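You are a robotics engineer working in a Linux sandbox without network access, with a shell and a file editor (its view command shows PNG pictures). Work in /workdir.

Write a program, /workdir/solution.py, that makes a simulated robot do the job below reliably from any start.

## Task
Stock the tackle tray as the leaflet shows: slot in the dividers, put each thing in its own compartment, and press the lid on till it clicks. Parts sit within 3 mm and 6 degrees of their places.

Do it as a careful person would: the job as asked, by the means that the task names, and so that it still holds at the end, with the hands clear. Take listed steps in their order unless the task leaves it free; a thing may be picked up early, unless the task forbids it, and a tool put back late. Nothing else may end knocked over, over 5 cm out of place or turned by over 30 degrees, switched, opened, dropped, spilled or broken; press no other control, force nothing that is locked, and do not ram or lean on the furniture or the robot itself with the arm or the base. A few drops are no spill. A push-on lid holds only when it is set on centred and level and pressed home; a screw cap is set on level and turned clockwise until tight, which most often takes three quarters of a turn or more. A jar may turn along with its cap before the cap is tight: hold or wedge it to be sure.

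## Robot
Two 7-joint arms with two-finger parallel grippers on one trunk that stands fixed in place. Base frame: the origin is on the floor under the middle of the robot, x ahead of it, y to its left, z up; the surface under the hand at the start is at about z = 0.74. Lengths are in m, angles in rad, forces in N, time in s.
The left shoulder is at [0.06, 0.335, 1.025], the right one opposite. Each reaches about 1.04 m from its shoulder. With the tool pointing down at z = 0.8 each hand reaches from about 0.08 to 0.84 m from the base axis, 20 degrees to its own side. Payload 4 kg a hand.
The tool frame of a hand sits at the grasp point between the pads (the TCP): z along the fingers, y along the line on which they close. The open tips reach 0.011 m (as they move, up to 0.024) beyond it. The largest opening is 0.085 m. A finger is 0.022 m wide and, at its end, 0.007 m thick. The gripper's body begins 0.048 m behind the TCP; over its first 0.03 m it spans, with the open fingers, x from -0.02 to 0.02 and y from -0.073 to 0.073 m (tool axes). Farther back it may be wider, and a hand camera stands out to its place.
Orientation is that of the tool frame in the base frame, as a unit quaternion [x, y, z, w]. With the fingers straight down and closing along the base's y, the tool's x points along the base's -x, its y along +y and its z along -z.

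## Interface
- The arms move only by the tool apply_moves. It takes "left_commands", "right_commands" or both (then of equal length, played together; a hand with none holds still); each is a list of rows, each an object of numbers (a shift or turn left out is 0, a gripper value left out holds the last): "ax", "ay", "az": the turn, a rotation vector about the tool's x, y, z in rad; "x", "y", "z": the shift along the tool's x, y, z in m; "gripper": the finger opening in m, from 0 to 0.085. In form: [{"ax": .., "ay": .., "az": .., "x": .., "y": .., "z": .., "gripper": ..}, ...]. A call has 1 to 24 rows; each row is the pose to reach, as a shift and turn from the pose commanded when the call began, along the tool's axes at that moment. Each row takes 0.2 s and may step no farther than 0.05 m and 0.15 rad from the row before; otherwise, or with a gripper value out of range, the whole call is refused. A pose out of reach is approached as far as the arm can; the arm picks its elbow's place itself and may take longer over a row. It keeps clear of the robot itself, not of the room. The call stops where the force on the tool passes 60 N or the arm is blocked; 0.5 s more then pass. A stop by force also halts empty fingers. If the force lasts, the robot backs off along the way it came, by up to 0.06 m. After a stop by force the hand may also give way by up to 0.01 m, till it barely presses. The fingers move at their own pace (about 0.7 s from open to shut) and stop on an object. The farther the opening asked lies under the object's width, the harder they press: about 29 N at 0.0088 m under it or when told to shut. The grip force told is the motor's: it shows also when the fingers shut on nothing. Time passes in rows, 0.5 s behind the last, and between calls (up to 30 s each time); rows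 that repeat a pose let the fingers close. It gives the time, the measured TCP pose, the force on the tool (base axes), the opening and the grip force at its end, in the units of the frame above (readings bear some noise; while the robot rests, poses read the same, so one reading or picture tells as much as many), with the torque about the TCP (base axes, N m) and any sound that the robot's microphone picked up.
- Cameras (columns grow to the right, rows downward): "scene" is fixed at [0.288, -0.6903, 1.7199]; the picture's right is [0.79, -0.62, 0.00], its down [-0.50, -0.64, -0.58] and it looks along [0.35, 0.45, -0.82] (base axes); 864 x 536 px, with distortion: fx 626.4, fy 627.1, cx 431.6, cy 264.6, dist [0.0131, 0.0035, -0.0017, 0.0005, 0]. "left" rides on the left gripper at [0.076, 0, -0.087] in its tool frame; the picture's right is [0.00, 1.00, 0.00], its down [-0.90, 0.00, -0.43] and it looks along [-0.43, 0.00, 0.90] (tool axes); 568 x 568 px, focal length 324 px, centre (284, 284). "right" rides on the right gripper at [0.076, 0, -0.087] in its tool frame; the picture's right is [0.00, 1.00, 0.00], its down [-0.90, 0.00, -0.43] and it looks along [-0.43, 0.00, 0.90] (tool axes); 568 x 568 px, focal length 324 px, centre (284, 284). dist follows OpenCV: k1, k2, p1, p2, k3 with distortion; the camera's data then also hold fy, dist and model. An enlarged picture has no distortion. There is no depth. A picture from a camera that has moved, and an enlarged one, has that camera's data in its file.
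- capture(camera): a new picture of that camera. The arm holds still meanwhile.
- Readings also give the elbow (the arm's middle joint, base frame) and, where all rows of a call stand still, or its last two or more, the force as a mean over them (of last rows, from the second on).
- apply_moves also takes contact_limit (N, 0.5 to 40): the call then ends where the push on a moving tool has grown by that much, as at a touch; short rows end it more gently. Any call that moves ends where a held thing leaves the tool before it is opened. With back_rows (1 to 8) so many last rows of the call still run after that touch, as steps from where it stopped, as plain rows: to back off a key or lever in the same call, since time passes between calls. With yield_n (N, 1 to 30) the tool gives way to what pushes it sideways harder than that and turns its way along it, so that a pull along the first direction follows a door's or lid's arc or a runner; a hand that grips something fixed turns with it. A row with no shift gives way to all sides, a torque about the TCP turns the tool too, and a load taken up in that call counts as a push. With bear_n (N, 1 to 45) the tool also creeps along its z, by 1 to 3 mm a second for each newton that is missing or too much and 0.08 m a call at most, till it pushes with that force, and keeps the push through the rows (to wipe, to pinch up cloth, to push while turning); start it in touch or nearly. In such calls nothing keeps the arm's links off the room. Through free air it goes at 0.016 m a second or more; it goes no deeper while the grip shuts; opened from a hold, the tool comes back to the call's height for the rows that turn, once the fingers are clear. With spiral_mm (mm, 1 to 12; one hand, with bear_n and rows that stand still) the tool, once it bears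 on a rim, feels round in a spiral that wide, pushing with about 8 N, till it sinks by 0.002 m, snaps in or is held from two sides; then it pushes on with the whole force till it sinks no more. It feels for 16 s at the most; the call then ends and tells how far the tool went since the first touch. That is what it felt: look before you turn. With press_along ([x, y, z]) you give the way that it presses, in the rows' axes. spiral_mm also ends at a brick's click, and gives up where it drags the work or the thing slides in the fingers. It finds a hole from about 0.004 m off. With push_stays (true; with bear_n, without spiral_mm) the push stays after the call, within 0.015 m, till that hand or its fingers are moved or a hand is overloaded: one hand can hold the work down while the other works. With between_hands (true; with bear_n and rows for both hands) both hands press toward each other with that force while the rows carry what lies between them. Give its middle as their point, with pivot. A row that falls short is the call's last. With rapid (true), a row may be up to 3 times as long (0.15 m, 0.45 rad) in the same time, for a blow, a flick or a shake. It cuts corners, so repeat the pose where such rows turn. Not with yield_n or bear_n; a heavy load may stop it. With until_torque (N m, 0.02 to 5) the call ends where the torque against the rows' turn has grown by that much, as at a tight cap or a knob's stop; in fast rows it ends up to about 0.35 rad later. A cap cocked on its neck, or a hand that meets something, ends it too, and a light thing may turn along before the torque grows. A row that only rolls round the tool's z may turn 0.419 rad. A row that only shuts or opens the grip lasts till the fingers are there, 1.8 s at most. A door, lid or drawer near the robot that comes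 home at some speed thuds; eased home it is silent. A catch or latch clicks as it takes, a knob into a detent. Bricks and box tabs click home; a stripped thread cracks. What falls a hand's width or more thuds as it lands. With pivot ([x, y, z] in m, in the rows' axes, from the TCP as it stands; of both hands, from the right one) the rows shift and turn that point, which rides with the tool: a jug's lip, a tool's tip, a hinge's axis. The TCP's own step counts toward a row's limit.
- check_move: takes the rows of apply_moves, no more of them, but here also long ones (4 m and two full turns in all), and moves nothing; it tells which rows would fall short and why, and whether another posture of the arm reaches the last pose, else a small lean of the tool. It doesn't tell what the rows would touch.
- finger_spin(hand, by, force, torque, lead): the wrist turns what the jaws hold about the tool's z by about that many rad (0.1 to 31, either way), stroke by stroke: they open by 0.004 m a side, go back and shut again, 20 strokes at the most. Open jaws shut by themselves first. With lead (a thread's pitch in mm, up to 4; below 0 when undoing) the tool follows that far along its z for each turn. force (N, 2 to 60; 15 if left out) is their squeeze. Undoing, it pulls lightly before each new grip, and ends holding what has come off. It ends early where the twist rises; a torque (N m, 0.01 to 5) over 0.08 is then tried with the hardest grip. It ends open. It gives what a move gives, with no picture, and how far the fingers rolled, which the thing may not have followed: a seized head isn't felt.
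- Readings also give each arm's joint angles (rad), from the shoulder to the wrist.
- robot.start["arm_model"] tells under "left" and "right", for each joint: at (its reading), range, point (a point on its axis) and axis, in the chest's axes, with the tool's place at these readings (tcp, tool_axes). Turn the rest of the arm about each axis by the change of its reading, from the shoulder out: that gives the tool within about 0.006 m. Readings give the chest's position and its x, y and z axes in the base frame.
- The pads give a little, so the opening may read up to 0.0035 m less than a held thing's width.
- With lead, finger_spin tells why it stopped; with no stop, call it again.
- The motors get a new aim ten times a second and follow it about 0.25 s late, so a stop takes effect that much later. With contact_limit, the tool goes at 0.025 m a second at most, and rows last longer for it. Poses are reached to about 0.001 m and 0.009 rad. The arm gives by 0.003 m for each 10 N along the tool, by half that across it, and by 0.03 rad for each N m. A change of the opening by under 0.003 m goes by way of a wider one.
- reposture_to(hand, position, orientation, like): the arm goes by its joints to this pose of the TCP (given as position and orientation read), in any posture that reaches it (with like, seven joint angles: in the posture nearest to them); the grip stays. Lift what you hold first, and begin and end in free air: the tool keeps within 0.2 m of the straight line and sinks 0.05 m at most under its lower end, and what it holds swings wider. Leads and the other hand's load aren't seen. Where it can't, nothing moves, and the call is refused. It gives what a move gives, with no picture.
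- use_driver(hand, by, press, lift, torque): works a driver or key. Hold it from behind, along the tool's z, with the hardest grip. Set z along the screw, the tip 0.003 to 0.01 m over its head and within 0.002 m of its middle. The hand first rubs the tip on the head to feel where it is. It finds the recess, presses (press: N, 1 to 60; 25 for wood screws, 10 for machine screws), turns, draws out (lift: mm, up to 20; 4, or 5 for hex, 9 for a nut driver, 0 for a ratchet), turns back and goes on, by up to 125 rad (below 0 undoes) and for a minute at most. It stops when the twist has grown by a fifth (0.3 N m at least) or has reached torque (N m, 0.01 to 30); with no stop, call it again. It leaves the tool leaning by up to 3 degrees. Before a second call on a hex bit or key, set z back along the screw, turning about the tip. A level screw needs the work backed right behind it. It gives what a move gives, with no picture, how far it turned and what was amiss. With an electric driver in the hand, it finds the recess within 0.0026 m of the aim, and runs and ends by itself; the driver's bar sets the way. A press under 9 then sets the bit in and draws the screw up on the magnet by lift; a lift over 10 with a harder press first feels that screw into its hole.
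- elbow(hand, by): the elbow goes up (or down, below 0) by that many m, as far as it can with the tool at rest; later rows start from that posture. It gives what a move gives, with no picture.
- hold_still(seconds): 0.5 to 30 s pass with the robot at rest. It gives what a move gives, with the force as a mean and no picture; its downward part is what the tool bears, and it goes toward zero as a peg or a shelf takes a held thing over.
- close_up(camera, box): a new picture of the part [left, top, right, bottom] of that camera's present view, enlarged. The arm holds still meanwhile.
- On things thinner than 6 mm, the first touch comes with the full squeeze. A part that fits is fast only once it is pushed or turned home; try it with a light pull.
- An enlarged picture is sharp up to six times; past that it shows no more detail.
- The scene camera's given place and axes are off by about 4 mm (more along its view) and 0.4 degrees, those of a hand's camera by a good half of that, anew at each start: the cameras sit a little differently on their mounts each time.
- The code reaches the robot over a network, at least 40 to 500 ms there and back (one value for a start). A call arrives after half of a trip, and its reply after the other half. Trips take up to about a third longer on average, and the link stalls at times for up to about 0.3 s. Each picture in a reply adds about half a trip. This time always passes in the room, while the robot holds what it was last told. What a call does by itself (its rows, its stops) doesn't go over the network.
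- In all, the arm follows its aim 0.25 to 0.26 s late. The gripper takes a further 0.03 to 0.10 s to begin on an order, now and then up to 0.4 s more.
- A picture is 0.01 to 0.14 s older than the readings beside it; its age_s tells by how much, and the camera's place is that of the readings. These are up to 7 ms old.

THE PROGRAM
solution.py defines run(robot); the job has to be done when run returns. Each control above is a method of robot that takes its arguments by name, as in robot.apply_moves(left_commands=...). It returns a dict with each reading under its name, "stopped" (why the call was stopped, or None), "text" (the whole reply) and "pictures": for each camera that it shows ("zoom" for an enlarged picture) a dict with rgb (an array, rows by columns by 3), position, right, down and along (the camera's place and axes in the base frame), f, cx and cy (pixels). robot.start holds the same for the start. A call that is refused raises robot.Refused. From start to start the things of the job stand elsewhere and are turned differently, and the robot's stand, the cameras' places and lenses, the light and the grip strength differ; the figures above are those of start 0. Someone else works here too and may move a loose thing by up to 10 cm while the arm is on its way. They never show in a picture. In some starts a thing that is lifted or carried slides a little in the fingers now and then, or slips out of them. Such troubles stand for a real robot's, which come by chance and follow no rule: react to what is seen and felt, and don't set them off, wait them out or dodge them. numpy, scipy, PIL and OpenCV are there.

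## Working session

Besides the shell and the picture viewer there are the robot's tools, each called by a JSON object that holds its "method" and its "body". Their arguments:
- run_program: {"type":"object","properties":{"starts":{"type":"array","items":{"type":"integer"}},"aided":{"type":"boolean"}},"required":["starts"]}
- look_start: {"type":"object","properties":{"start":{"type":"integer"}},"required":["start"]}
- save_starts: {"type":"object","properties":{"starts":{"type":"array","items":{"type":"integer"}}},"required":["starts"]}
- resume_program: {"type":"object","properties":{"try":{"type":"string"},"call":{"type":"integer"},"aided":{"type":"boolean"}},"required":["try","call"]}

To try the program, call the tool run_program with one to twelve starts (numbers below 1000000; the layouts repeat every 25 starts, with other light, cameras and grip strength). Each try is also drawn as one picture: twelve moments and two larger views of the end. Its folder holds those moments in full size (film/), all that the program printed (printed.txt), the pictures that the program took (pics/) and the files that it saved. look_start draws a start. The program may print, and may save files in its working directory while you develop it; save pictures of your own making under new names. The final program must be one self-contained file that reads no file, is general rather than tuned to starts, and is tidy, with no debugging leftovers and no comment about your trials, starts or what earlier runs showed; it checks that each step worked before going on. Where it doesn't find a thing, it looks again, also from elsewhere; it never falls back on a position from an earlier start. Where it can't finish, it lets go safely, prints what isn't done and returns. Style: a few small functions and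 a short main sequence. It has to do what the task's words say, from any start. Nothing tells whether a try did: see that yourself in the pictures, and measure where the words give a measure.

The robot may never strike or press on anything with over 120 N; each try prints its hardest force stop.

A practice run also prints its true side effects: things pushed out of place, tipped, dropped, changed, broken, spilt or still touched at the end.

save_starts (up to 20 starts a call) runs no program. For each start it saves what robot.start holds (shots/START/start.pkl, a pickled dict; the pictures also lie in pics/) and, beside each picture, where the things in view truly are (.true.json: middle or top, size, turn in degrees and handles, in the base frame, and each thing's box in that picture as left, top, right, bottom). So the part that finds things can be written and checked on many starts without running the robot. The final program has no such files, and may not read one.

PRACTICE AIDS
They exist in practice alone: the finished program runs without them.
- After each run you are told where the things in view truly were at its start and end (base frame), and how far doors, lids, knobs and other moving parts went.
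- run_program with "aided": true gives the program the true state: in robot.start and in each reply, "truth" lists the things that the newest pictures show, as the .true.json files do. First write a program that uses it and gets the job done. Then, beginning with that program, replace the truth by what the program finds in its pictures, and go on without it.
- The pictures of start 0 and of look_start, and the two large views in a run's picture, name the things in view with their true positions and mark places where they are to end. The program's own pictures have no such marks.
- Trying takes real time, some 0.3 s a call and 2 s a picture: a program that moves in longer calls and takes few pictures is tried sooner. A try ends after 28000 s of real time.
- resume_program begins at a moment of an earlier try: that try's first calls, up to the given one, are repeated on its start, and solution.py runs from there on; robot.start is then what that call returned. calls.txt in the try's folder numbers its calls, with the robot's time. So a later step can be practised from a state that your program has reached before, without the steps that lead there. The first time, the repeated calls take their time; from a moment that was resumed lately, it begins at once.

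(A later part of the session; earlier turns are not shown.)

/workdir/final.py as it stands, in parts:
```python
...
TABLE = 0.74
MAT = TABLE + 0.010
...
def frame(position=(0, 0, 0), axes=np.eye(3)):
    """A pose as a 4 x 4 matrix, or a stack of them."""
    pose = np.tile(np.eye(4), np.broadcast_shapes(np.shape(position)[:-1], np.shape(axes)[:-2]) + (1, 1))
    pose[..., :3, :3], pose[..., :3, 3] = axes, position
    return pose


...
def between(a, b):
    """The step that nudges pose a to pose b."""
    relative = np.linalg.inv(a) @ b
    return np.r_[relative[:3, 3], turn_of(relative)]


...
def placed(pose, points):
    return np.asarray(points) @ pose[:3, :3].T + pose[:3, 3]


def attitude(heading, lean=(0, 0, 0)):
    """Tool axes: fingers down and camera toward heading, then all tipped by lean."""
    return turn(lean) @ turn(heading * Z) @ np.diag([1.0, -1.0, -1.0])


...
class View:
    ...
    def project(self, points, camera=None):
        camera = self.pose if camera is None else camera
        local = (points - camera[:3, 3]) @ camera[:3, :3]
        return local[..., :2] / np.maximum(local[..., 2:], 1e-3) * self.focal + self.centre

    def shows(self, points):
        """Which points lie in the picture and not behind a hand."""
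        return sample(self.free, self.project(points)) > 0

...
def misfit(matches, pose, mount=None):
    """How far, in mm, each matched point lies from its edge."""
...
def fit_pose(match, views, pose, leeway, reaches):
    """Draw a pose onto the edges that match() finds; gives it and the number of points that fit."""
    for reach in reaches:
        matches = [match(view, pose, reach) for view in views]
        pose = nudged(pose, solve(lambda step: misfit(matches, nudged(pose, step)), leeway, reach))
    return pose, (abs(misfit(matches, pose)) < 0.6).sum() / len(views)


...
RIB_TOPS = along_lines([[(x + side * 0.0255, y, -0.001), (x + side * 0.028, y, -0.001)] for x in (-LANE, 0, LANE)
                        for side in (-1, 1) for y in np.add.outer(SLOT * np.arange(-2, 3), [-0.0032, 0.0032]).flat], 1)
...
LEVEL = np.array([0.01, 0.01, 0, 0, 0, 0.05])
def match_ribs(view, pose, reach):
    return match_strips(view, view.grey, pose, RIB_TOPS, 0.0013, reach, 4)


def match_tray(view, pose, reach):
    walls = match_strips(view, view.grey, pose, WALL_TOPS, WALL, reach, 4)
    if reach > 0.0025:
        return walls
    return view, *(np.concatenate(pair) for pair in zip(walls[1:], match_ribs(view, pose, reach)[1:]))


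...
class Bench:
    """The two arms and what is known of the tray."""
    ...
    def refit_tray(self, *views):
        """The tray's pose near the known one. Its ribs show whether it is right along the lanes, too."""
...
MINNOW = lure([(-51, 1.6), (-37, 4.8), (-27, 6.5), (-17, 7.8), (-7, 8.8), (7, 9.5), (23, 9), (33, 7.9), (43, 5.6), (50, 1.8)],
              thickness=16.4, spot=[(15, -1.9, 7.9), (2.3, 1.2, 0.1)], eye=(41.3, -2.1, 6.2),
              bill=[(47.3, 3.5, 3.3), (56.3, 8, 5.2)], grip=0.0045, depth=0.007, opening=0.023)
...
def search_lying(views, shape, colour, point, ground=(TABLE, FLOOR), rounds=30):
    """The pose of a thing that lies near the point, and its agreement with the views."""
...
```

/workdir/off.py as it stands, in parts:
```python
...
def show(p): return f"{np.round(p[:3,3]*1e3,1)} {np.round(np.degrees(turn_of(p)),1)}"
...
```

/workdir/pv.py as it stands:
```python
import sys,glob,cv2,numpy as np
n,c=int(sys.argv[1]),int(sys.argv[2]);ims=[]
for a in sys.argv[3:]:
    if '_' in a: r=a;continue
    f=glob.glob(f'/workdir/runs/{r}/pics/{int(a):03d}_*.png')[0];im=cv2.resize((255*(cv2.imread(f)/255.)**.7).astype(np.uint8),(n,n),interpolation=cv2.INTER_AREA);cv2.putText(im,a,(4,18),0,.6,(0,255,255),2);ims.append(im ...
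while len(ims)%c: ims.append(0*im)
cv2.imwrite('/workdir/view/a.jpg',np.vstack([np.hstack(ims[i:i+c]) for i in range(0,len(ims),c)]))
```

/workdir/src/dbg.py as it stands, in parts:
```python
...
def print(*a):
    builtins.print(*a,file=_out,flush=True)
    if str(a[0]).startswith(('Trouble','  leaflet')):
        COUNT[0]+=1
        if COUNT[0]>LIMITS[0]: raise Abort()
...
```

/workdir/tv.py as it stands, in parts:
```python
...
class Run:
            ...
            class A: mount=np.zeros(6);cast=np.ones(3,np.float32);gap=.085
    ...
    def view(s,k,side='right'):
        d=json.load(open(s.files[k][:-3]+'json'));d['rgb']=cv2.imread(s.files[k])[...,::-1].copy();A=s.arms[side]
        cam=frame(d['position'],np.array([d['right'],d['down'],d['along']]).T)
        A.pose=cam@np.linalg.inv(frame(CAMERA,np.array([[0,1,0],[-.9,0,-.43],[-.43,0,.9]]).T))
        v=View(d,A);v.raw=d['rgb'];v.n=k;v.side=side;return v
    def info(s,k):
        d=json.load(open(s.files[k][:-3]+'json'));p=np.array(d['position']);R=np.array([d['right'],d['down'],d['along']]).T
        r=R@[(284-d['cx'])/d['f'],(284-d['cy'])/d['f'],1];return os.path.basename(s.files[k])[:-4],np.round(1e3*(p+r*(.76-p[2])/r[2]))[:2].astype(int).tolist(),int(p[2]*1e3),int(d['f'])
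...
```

View /workdir/runs/053_start312/film.png

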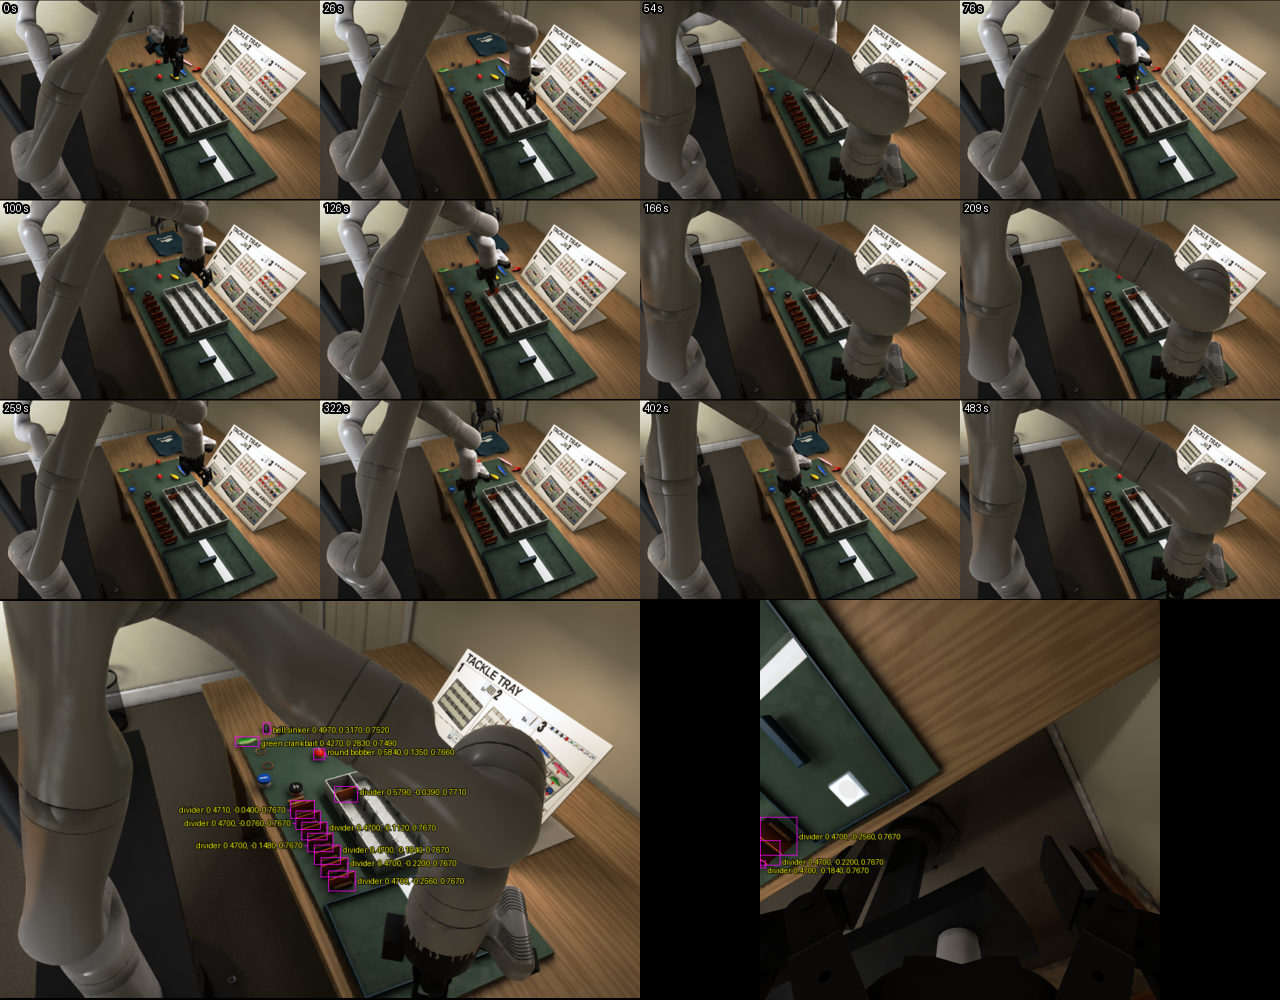

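View /workdir/runs/053_start307/film.png

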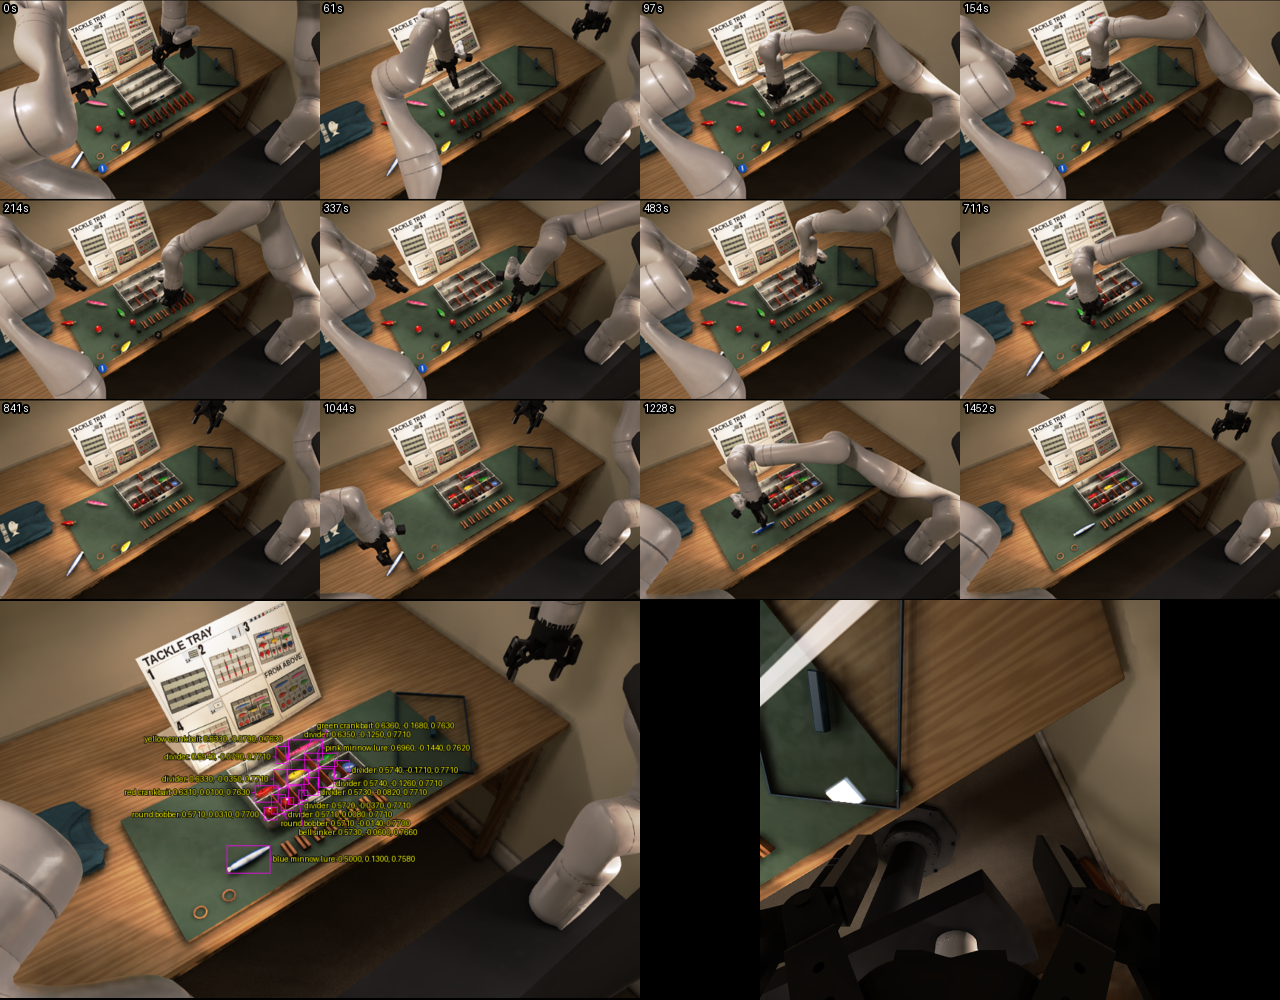

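```bash
cd /workdir && python tv.py 053_start307 590 642; python pv.py 568 3 053_start312 48 51 88 116 150 184 && cp view/a.jpg view/b.jpg; python pv.py 320 6 053_start307 $(ls runs/053_start307/pics/*.png | xargs -n1 basename | cut -d_ -f1 | sort -n | tail -30)
```

```text
[640.1 -80.  790. ] [0.  0.  0.1]
591_zoom [696, -146] 960 647; 594_zoom [478, 368] 953 671; 597_zoom [478, 363] 953 671; 600_zoom [478, 363] 952 686; 603_zoom [476, 371] 953 686; 605_zoom [476, 371] 953 686; 608_zoom [477, 363] 952 686; 611_left [488, 349] 882 323; 621_zoom [504, 128] 951 647; 625_zoom [503, 127] 951 638; 629_right [507, 143] 894 323; 640_zoom [503, 126] 953 652
```

View /workdir/view/b.jpg

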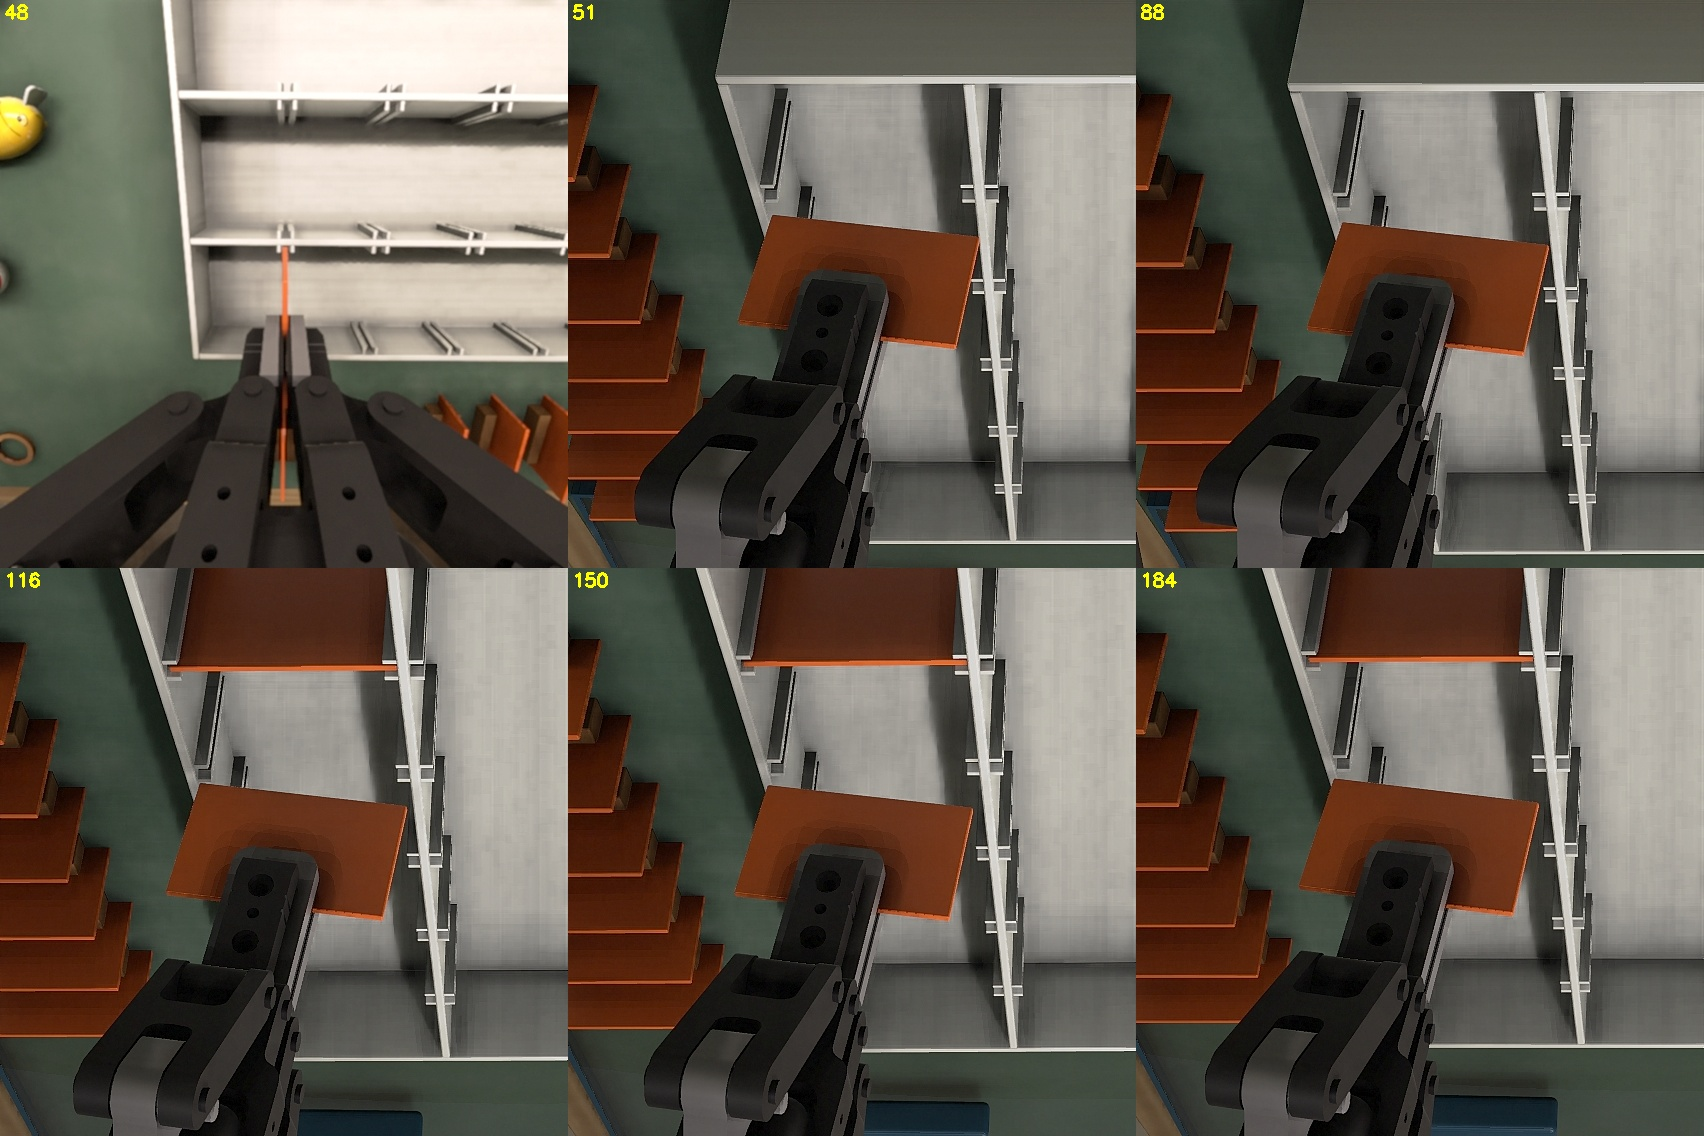

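View /workdir/view/a.jpg

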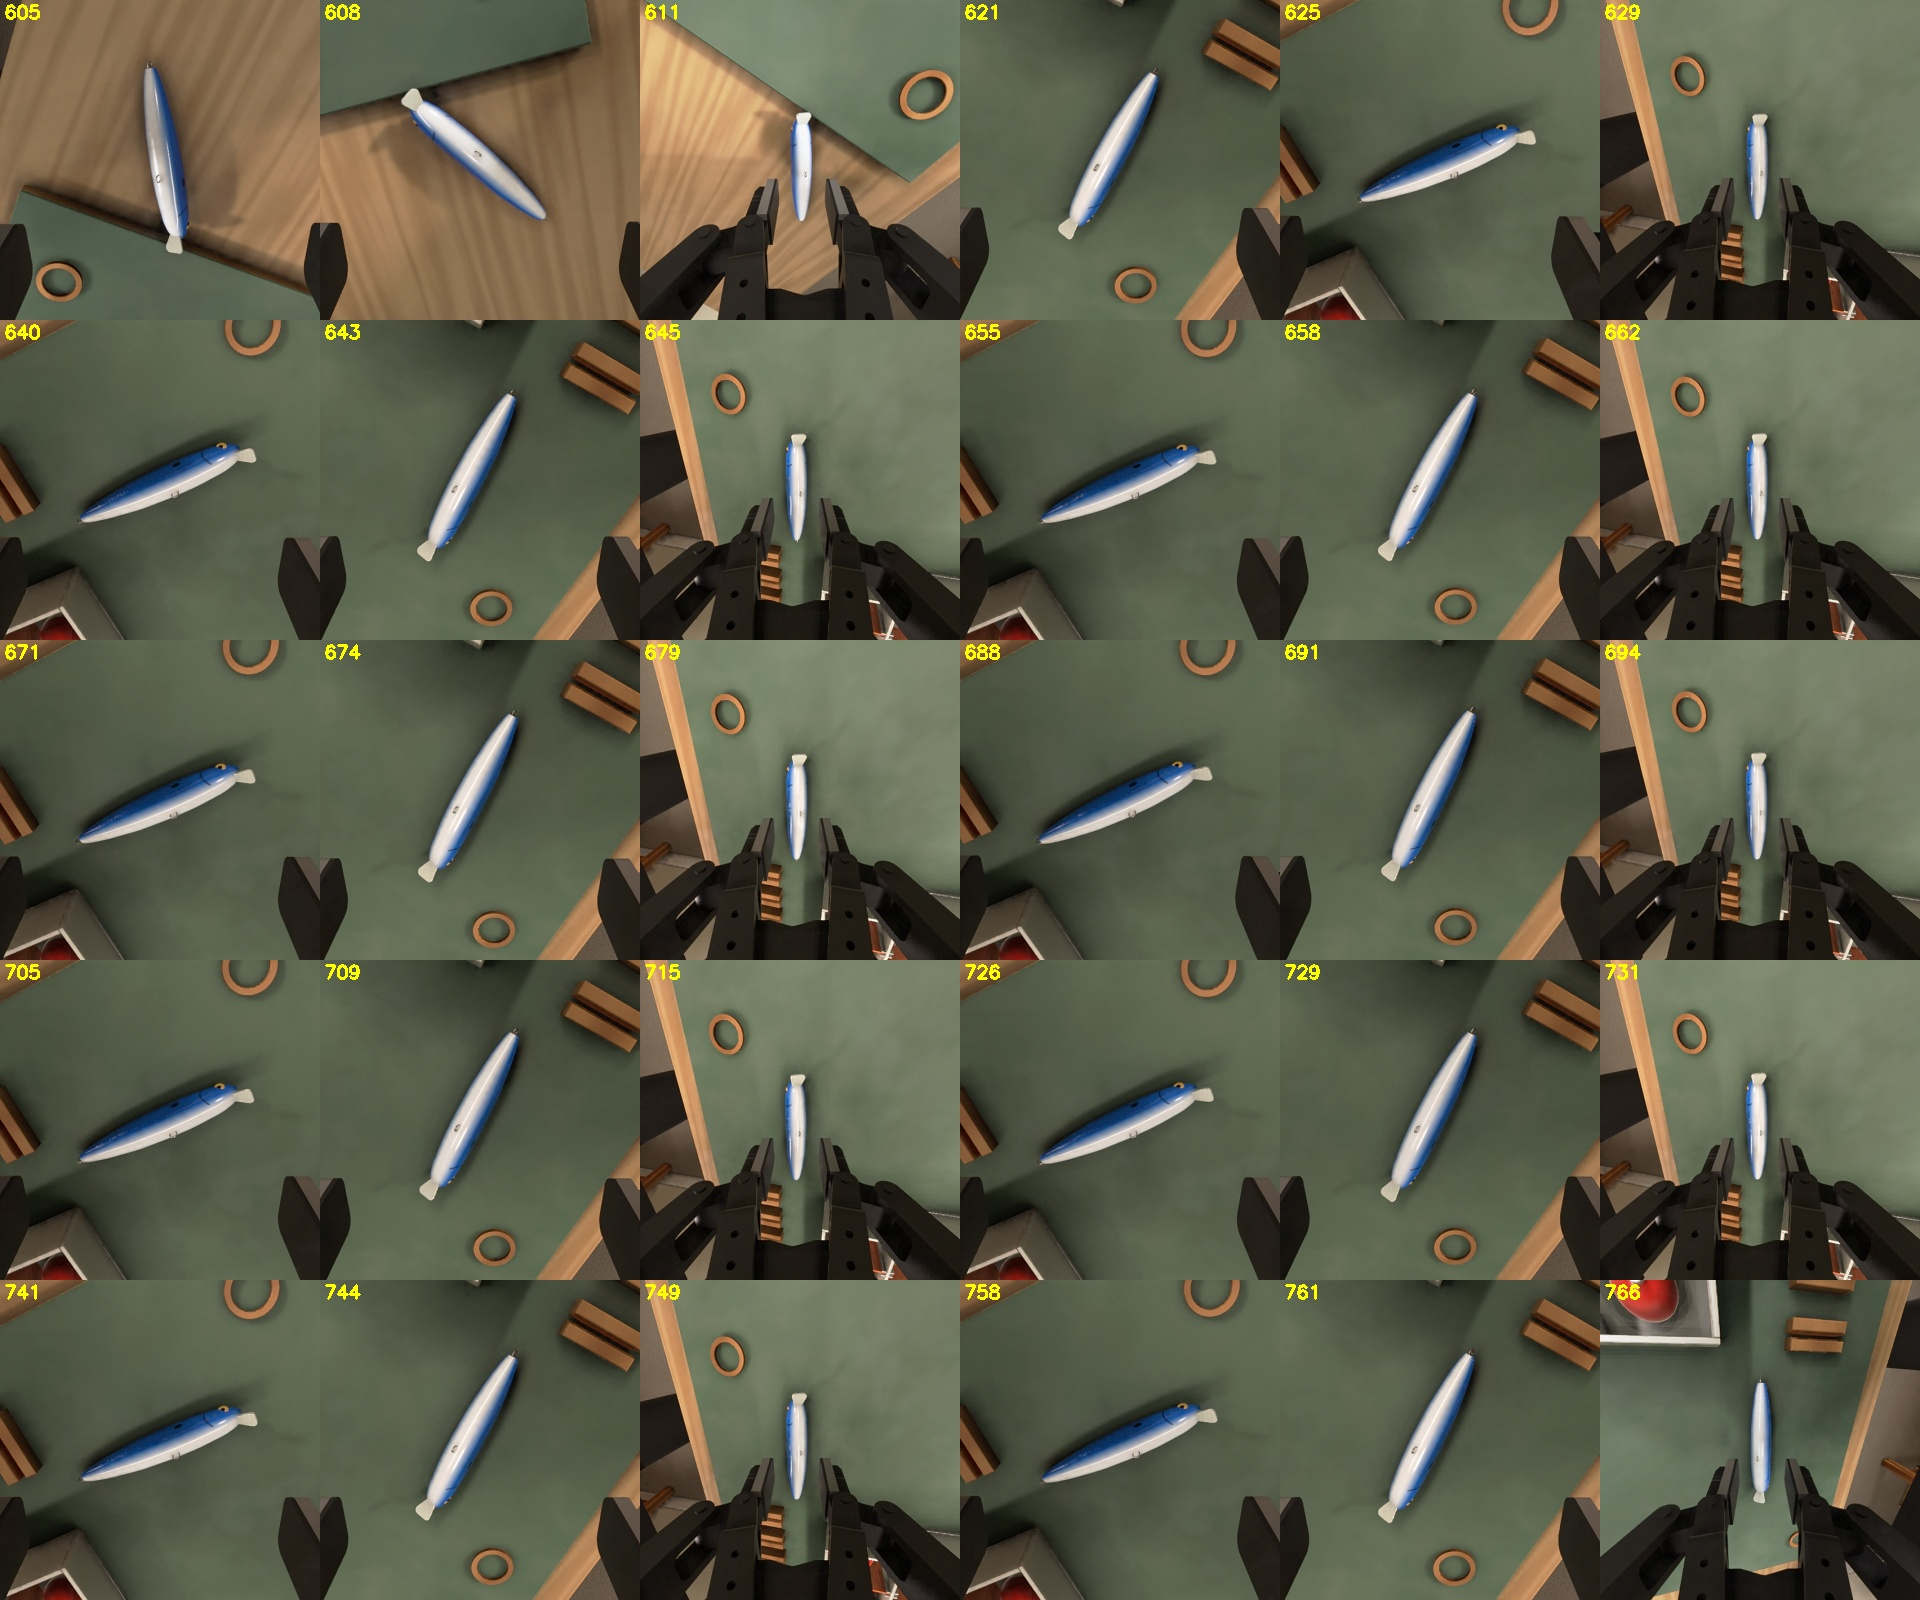

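```bash
cd /workdir && cat > t49.py <<'E'
from tv import *
R=Run('053_start312');off.print=lambda *a:None
B=Bench.__new__(Bench);ims=[]
for a,b in [(48,51),(86,88),(114,116),(148,150),(182,184)]:
    B.tray=R.tray;B.tray=B.refit_tray(R.view(a));A=R.arms['right'];A.gap=.002
    R.arms['left'].other=A
    v=R.view(b,'left');A.gap=.085
    for shift in sorted(0.003 * np.arange(-3, 4), key=abs):
        tray,n=fit_pose(match_tray,[v],B.tray@frame(shift*Y),LEVEL,(.006,.002,.001))
        m=match_ribs(v,tray,.001);ribs=misfit([m],tray)
        print(b,shift,(between(B.tray,tray)*1e3).round(1),n,(abs(ribs)<.6).sum(),len(ribs),v.shows(placed(tray,RIB_TOPS[0])).sum())
        if shift==0 and b in(51,116):
            im=cv2.resize(v.raw[...,::-1],None,fx=1.7,fy=1.7,interpolation=cv2.INTER_CUBIC);P=placed(tray,RIB_TOPS[0])
            for p in v.project(P[v.shows(P)]): cv2.circle(im,tuple(((p+.5)*1.7).astype(int).tolist()),1,(0,0,255),-1)
            for p in match_tray(v,tray,.001)[2]: cv2.circle(im,tuple(((p+.5)*1.7).astype(int).tolist()),1,(0,255,0),-1)
            ims.append(im)
cv2.imwrite('view/a.jpg',np.hstack(ims))
R=Run('053_start307')
for a,b,s in [(605,608,'left'),(621,625,'right'),(640,643,'right'),(655,658,'right'),(758,761,'right')]:
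    p,ag=search_lying([R.view(a,s),R.view(b,s)],MINNOW,'blue',np.r_[np.array(R.info(a)[1])/1e3,.758],(TABLE,MAT));print(a,show(p),np.degrees(np.arctan2(p[2,1],p[2,2])),ag.mean())
for k in (611,629,645,766):
    v=R.view(k);print(k,Rotation.from_matrix(R.arms['right'].pose[:3,:3]@attitude(0)).as_euler('ZXY',degrees=True))
E
python t49.py
grep -h -A7 "minnow" runs/03[456]*/out.txt runs/04[67]*/out.txt | grep "minnow\|inspect\|move \|took\|staged" | awk '/minnow/{n=$0} /inspect/{t=$0; match($0,/tilt [0-9]+/); v=substr($0,RSTART+5,RLENGTH-5)+0; if(n~/^(blue|pink) minnow/ && (v>12||last>12)){print n; print "   tilt",v; p=1}else p=0; last=v} /move |took|staged/{if(p)print}' | cut -c1-130 | head -150
```

```text
51 0.0 [ 0.5  2.4  0.   0.   0.  -1.8] 88.0 20 40 44
51 -0.003 [ 0.5  2.4  0.   0.   0.  -1.8] 88.0 20 40 44
51 0.003 [ 0.5  2.4  0.   0.   0.  -1.8] 88.0 20 40 44
51 -0.006 [ 0.5  7.4  0.   0.   0.  -2.1] 64.0 1 27 45
51 0.006 [ 0.5  2.4  0.   0.   0.  -1.8] 88.0 20 40 44
51 -0.009000000000000001 [ 0.5 -3.2  0.   0.   0.  -2. ] 59.0 11 21 44
51 0.009000000000000001 [ 0.5  2.4  0.   0.   0.  -1.8] 88.0 20 40 44
88 0.0 [ 0.4  2.8  0.   0.   0.  -2.2] 89.0 20 40 44
88 -0.003 [ 0.4  2.8  0.   0.   0.  -2.1] 90.0 20 40 44
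88 0.003 [ 0.4  2.8  0.   0.   0.  -2.2] 89.0 20 40 44
88 -0.006 [ 0.4 -2.8  0.   0.   0.  -2.3] 57.0 13 21 44
88 0.006 [ 0.4  2.8  0.   0.   0.  -2.1] 90.0 20 40 44
88 -0.009000000000000001 [ 0.4 -6.5  0.   0.   0.  -2.4] 45.0 0 0 44
88 0.009000000000000001 [ 0.4  2.8  0.   0.   0.  -2.1] 90.0 20 40 44
116 0.0 [ 0.5  7.8  0.   0.   0.  -2.5] 71.0 5 26 48
116 -0.003 [ 0.5  7.7  0.   0.   0.  -2.5] 68.0 2 27 48
116 0.003 [ 0.5  7.8  0.   0.   0.  -2.5] 69.0 3 26 48
116 -0.006 [ 0.5  7.7  0.   0.   0.  -2.5] 68.0 2 27 48
116 0.006 [ 0.5  7.8  0.   0.   0.  -2.5] 69.0 3 26 48
116 -0.009000000000000001 [ 0.4  7.8  0.   0.   0.  -2.3] 70.0 5 26 48
116 0.009000000000000001 [ 0.5  7.8  0.   0.   0.  -2.5] 69.0 3 26 48
150 0.0 [ 1.   7.1  0.   0.   0.  -2. ] 69.0 7 20 48
150 -0.003 [ 1.   7.1  0.   0.   0.  -2. ] 69.0 7 20 48
150 0.003 [ 1.   7.1  0.   0.   0.  -2. ] 69.0 7 20 48
150 -0.006 [ 1.   7.1  0.   0.   0.  -2. ] 69.0 7 20 48
150 0.006 [ 1.   7.1  0.   0.   0.  -2. ] 69.0 7 20 48
150 -0.009000000000000001 [ 1.   7.1  0.   0.   0.  -2. ] 69.0 7 20 48
150 0.009000000000000001 [ 1.   6.8  0.   0.   0.  -2.1] 73.0 11 20 48
184 0.0 [ 0.9  6.2  0.   0.   0.  -2.4] 78.0 11 25 48
184 -0.003 [ 0.9  6.2  0.   0.   0.  -2.4] 78.0 11 25 48
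184 0.003 [ 0.9  6.2  0.   0.   0.  -2.5] 77.0 11 25 48
184 -0.006 [ 0.9  6.2  0.   0.   0.  -2.4] 78.0 11 25 48
184 0.006 [ 0.9  6.2  0.   0.   0.  -2.5] 77.0 11 25 48
184 -0.009000000000000001 [ 0.9  6.2  0.   0.   0.  -2.4] 78.0 11 25 48
184 0.009000000000000001 [ 0.9  6.2  0.   0.   0.  -2.5] 77.0 11 25 48
605 [478.8 367.2 749.1] [ 98.1 -53.9 -38.8] 108.54014232568824 0.7943389314816681
621 [508.2 127.6 758.2] [87.5 86.  59.4] 113.36562939737205 0.866297682958088
640 [508.  126.8 758.1] [85.2 85.1 60.6] 111.13182204278606 0.8687729040369677
655 [507.9 128.4 759.4] [90.  89.7 57.2] 117.61319314666063 0.8670561096032595
758 [508.3 128.1 758.8] [83.8 84.6 60.2] 110.14780878462811 0.858130116884713
611 [-57.78  11.52   0.1 ]
629 [90.65 11.25 -0.16]
645 [91.67 11.29 -0.5 ]
766 [-87.97 -14.12   0.21]
blue minnow 12 0 t 1071 wall 1619 cpu 123 apply 438/1243 captu 54/89 close 98/144
   tilt 57
blue minnow 12 0 t 1071 wall 1619 cpu 123 apply 438/1243 captu 54/89 close 98/144
   tilt 0
  move right -0.1 0.04 pick [658. -46. 778.] [69.  3. -0.] put [ 728. -304.  781.] [-90.   3.  -0.]
blue minnow 27 0 t 1155 wall 1739 cpu 136 apply 464/1332 captu 56/91 close 106/154
   tilt 59
  move right 20.7 0.027 pick [869.  75. 771.] [ 19.  17. -40.] put [569. -22. 776.] [ 90. -14. -52.]
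  took 17.9 [-0.81  2.45  1.09 -4.34  1.44 -1.51] [ 0.   0.1 -0.2]
  staged [-0.08  0.35  0.43] [-0.1  0.4 -0.3] 17.9
blue minnow 27 1 t 1201 wall 1797 cpu 142 apply 477/1380 captu 57/93 close 108/157
   tilt 1
  move right -0.2 0.033 pick [565. -10. 779.] [-91.   9.   6.] put [ 786. -159.  782.] [-90.   9.   7.]
  took 18.5 [ 0.11 -0.33 -0.04  2.02 -3.8  -4.02] [ 0.5 -0.3  0.4]
blue minnow 12 1 t 1096 wall 1636 cpu 111 apply 405/1212 repos 1/6 captu 52/92 close 94/162
   tilt 176
blue minnow 12 1 t 1096 wall 1636 cpu 111 apply 405/1212 repos 1/6 captu 52/92 close 94/162
   tilt 177
pink minnow 12 0 t 1216 wall 1726 cpu 118 apply 478/1342 repos 1/7 captu 65/101 close 100/146
   tilt 1
  move left 4.3 0.033 pick [660. 182. 776.] [-9.  0.  0.] put [554. 132. 775.] [-90.   0.   0.]
  took 18.6 [-0.44 -0.72  1.21  3.99 -0.32 -3.93] [ 0.2 -0.2  0.1]
  staged [-0.3  -0.02 -0.41] [0.1 0.8 0.9] 18.6
pink minnow 12 0 t 1259 wall 1803 cpu 119 apply 487/1404 captu 61/99 close 100/157 repos 1/12
   tilt 30
  move left 7.2 0.033 pick [530. 302. 772.] [93. 20.  6.] put [475.  82. 777.] [-90.  -9.   0.]
  took 18.2 [ 0.08 -1.31 -0.09  0.14  7.95  3.68] [-0.8 -0.5  0.7]
  staged [ 0.15 -0.01  2.79] [-1.2  0.3  0. ] 18.2
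pink minnow 12 1 t 1311 wall 1868 cpu 125 apply 505/1458 captu 62/101 close 102/159 repos 1/12
   tilt 2
  move right -0.1 0.033 pick [473.  83. 777.] [-92.   0.  -6.] put [ 690. -194.  779.] [-91.   0.  -3.]
  took 18.8 [ 0.73  0.34  0.63 -4.88  3.41 -1.61] [0.4 0.4 0.6]
pink minnow 12 0 t 1204 wall 1767 cpu 110 apply 411/1333 captu 53/99 close 94/175
   tilt 30
blue minnow 12 0 t 1226 wall 1792 cpu 114 apply 416/1351 captu 53/99 close 96/178
   tilt 32
pink minnow 27 0 t 1242 wall 1816 cpu 119 apply 419/1363 captu 53/99 close 98/181
   tilt 30
  move left 14.5 0.033 pick [817. 199. 777.] [-24.   0. -11.] put [529. 126. 778.] [ 90.  -6. -23.]
  took 16.8 [ 0.29 -0.68  0.67  2.55  4.32 -5.29] [-0.5 -1.2 -0.6]
  staged [-0.24  1.48  0.9 ] [-0.7  0.9 -0.5] 16.8
pink minnow 27 1 t 1289 wall 1873 cpu 123 apply 432/1411 captu 54/101 close 100/184
   tilt 31
  move left 11.2 0.033 pick [536. 135. 779.] [-92. -11.   0.] put [527. 133. 777.] [-90.  14.   0.]
  took 17.0 [ 1.13  0.31 -0.03  3.18 -1.86  3.32] [-0.3  0.6  0.2]
  staged [0.54 1.97 1.3 ] [-1.1 -0.4  0.4] 17.0
pink minnow 27 2 t 1344 wall 1942 cpu 128 apply 449/1470 captu 55/103 close 102/187
   tilt 1
  move right -0.2 0.033 pick [529. 137. 776.] [-89.   3.  -0.] put [ 741. -141.  779.] [-90.   3.  -1.]
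  took 19.0 [ 0.47  0.34 -0.72  5.18 -3.77  0.05] [0.2 0.3 0.3]
blue minnow 27 0 t 1426 wall 2054 cpu 137 apply 477/1560 captu 57/106 close 108/197
   tilt 32
  move right 18.8 0.033 pick [444. 150. 774.] [88. -6.  0.] put [527. 133. 781.] [ 90. -14.  -0.]
Trouble: the fingers took no proper hold. at [417.4 569.8 980. ] [443.6 150.8 814.7] t 1474.3
blue minnow 27 1 t 1474 wall 2107 cpu 142 apply 489/1603 captu 58/107 close 110/200
   tilt 2
  move right 16.5 0.033 pick [437. 151. 770.] [ 90. -17.   0.] put [527. 133. 781.] [ 90. -14.  -0.]
  took 16.8 [ 0.66 -0.16 -0.49  3.41 -3.62 -3.2 ] [ 0.3 -0.4  0.8]
  staged [ 0.04 -0.13  0.3 ] [-0.8 -0.4  0.8] 16.8
blue minnow 12 0 t 1182 wall 1698 cpu 111 apply 396/1262 captu 51/93 close 94/174
   tilt 146
blue minnow 27 0 t 1202 wall 1722 cpu 115 apply 401/1278 captu 51/93 close 96/177
   tilt 145
blue minnow inf 0 t 1216 wall 1741 cpu 120 apply 404/1289 captu 51/93 close 98/180
   tilt 142
  move left 36.3 0.023 pick [783.   9. 765.] [ 22.  -6. -57.] put [497. -28. 803.] [-135.  -11.   46.]
  took 17.3 [ 0.43 -1.07 -0.53 -1.12  2.82  1.53] [-0.4  0.  -0.1]
  staged [-0.17 -2.97  5.13] [0.3 0.4 0. ] 17.3
blue minnow inf 1 t 1270 wall 1809 cpu 124 apply 421/1346 captu 52/94 close 100/183
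   tilt 148
  move left 36.0 0.045 pick [460. -47. 774.] [ 64.  -3. -57.] put [509.  -6. 814.] [60. -9. 46.]
  took 16.1 [-0.28  0.49  0.21 -2.66  0.17 -5.17] [ 0.1 -0.8  0.5]
  staged [ 0.26 -0.78 -6.31] [-0.1 -0.9  0.4] 16.1
blue minnow inf 2 t 1328 wall 1877 cpu 130 apply 436/1403 captu 53/96 close 102/186
   tilt 19
  move right 1.8 0.033 pick [537.  -7. 779.] [ 70. -14.   0.] put [ 701. -156.  782.] [90.  5. -1.]
  took 18.8 [ 0.92  0.34  1.21  4.24 -6.16  1.87] [-0.3  0.3  0.5]
blue minnow inf 3 t 1384 wall 1956 cpu 138 apply 451/1464 captu 55/99 close 106/193
   tilt 166
  move right 54.3 0.027 pick [ 701. -152.  781.] [-90.  -6.  -0.] put [509. -18. 778.] [90. 14. -0.]
blue minnow inf 4 t 1409 wall 1985 cpu 142 apply 460/1486 captu 55/99 close 108/196
   tilt 164
  move right 57.1 0.023 pick [ 702. -152.  781.] [90.  6. -0.] put [509. -18. 778.] [-90. -14.   0.]
  took 17.3 [ 0.06 -0.52  0.18 -1.   -5.44  3.11] [-0.1 -0.1 -0.7]
  staged [ 0.52  0.71 -1.22] [0.  0.1 0.4] 17.3
blue minnow inf 5 t 1477 wall 2074 cpu 146 apply 480/1565 captu 57/102 close 110/199
   tilt 170
  move left 43.7 0.033 pick [502.  -4. 777.] [91. -3. 46.] put [504.  -3. 813.] [-90.   3. -57.]
  took 17.6 [ 0.06 -0.9   1.23 -4.31 -2.17 -1.85] [-0.1 -1.1 -0.3]
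  staged [ 0.55 -0.08 -0.61] [0.1 0.3 0.4] 17.6
blue minnow inf 6 t 1530 wall 2139 cpu 152 apply 496/1619 captu 58/104 close 112/202
   tilt 36
  move left 21.8 0.033 pick [509.  24. 782.] [90. 20. -6.] put [500. -17. 778.] [ 75. -14.   0.]
  took 16.4 [0.32 1.83 0.19 6.94 3.27 3.38] [-0.7  0.5  0.2]
  staged [-0.5  -0.09  5.65] [ 0.3  0.  -0.2] 16.4
blue minnow inf 7 t 1584 wall 2207 cpu 157 apply 512/1676 captu 59/105 close 114/205
   tilt 1
  move right 0.1 0.027 pick [507. -15. 776.] [-108.   -3.    0.] put [ 701. -156.  779.] [-91.  -2.  -1.]
  took 18.9 [ 1.23 -0.77  0.71  2.47  7.24  2.94] [-0.3  0.3  0.8]
blue minnow 12 1 t 1193 wall 1767 cpu 132 apply 422/1290 repos 2/15 captu 58/104 close 96/157
   tilt 109
  move left 12.0 0.034 pick [448. 297. 776.] [19.  0. 46.] put [479. 127. 771.] [ 15.   0. -57.]
pink minnow 12 0 t 1686 wall 2418 cpu 166 apply 594/1823 repos 2/15 captu 67/118 close 144/227
   tilt 1
blue minnow 12 2 t 1310 wall 2053 cpu 161 apply 476/1524 captu 64/113 close 110/177
   tilt 177
pink minnow 12 0 t 1541 wall 2499 cpu 197 apply 547/1868 captu 67/119 close 140/233
   tilt 2
blue minnow 12 0 t 1192 wall 1801 cpu 124 apply 392/1283 captu 50/95 close 90/165
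   tilt 111
  move right 12.4 0.034 pick [478. 196. 764.] [ -1.   0. -57.] put [566.  42. 773.] [120.   0.  46.]
blue minnow 27 0 t 1665 wall 2521 cpu 155 apply 512/1848 captu 65/125 close 110/205 repos 4/50
   tilt 2
  move left 15.1 0.033 pick [849. 148. 775.] [-72.   0. -52.] put [565.  20. 777.] [ 60.   0. -52.]
  took 18.4 [ 0.57 -0.22 -0.8   3.05 -3.81 -0.22] [-0.2 -0.4 -0.8]
  staged [-0.47  0.86 -0.72] [-0.4  0.1  1.3] 18.4
blue minnow 27 2 t 1780 wall 2742 cpu 167 apply 549/2039 captu 68/131 close 116/217 repos 4/50
   tilt 106
  move right 19.6 0.034 pick [477. 194. 764.] [ -0.   0. -57.] put [566.  42. 773.] [120.   0.  46.]
pink minnow 12 0 t 2343 wall 3446 cpu 193 apply 691/2580 captu 83/155 close 152/269 repos 9/112
   tilt 3
pink minnow 12 0 t 1043 wall 1632 cpu 117 apply 426/1201 captu 53/79 close 94/133
   tilt 3
  move right 8.8 0.033 pick [771.  -5. 779.] [-87.  14.   0.] put [607. -18. 780.] [90. 11.  0.]
  took 18.1 [-1.1  -0.16  0.65  3.89 -3.71  1.26] [-1.2  1.1  1.7]
blue minnow 12 0 t 1091 wall 1709 cpu 126 apply 441/1251 captu 56/84 close 98/138
   tilt 163
pink minnow 27 0 t 1111 wall 1738 cpu 130 apply 445/1271 captu 56/84 close 100/140
   tilt 12
  move left 13.5 0.033 pick [766.   4. 778.] [98.  0. 29.] put [600. -26. 777.] [-120.   -3.   29.]
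  took 17.2 [ 0.79  0.29 -0.54 -3.9   3.95 -0.2 ] [-0.5 -0.3  0.3]
  staged [-0.05 -0.55  2.48] [-0.2  0.5  0.4] 17.2
pink minnow 27 1 t 1174 wall 1820 cpu 136 apply 465/1343 captu 57/86 close 102/143
   tilt 16
  move right 4.9 0.023 pick [597. -14. 781.] [ 61. -23.  -0.] put [ 793. -296.  786.] [90. -7.  0.]
  took 16.4 [ 1.17 -0.23 -0.09 -2.84  4.03  1.63] [0.2 1.5 3.7]
pink minnow 27 2 t 1228 wall 1909 cpu 143 apply 482/1411 captu 59/89 close 106/148
   tilt 1
blue minnow 27 0 t 1238 wall 1925 cpu 145 apply 486/1420 captu 59/89 close 108/151
   tilt 165
blue minnow inf 0 t 1252 wall 1944 cpu 149 apply 490/1433 captu 59/89 close 110/154
   tilt 160
  move left 51.2 0.033 pick [886. 132. 768.] [-71.  11. -52.] put [590. -23. 803.] [-150.   11.   52.]
  took 18.0 [-0.27 -0.8  -2.14  0.09 -4.55  3.76] [-0.3 -0.8  0.3]
  staged [ 0.02 -0.77  7.85] [-0.3 -0.5  0.9] 18.0
blue minnow inf 1 t 1294 wall 1999 cpu 153 apply 504/1479 captu 60/90 close 112/156
   tilt 128
  move left 37.5 0.033 pick [576. -72. 776.] [-164.    3.   52.] put [609.  -5. 813.] [-120.   11.  -57.]
  took 17.6 [ 0.46  0.69 -2.65  7.08  1.2  -1.73] [-0.5 -0.9 -0.3]
  staged [-0.17 -0.75 -8.08] [-0.7  0.3 -0.1] 17.6
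```

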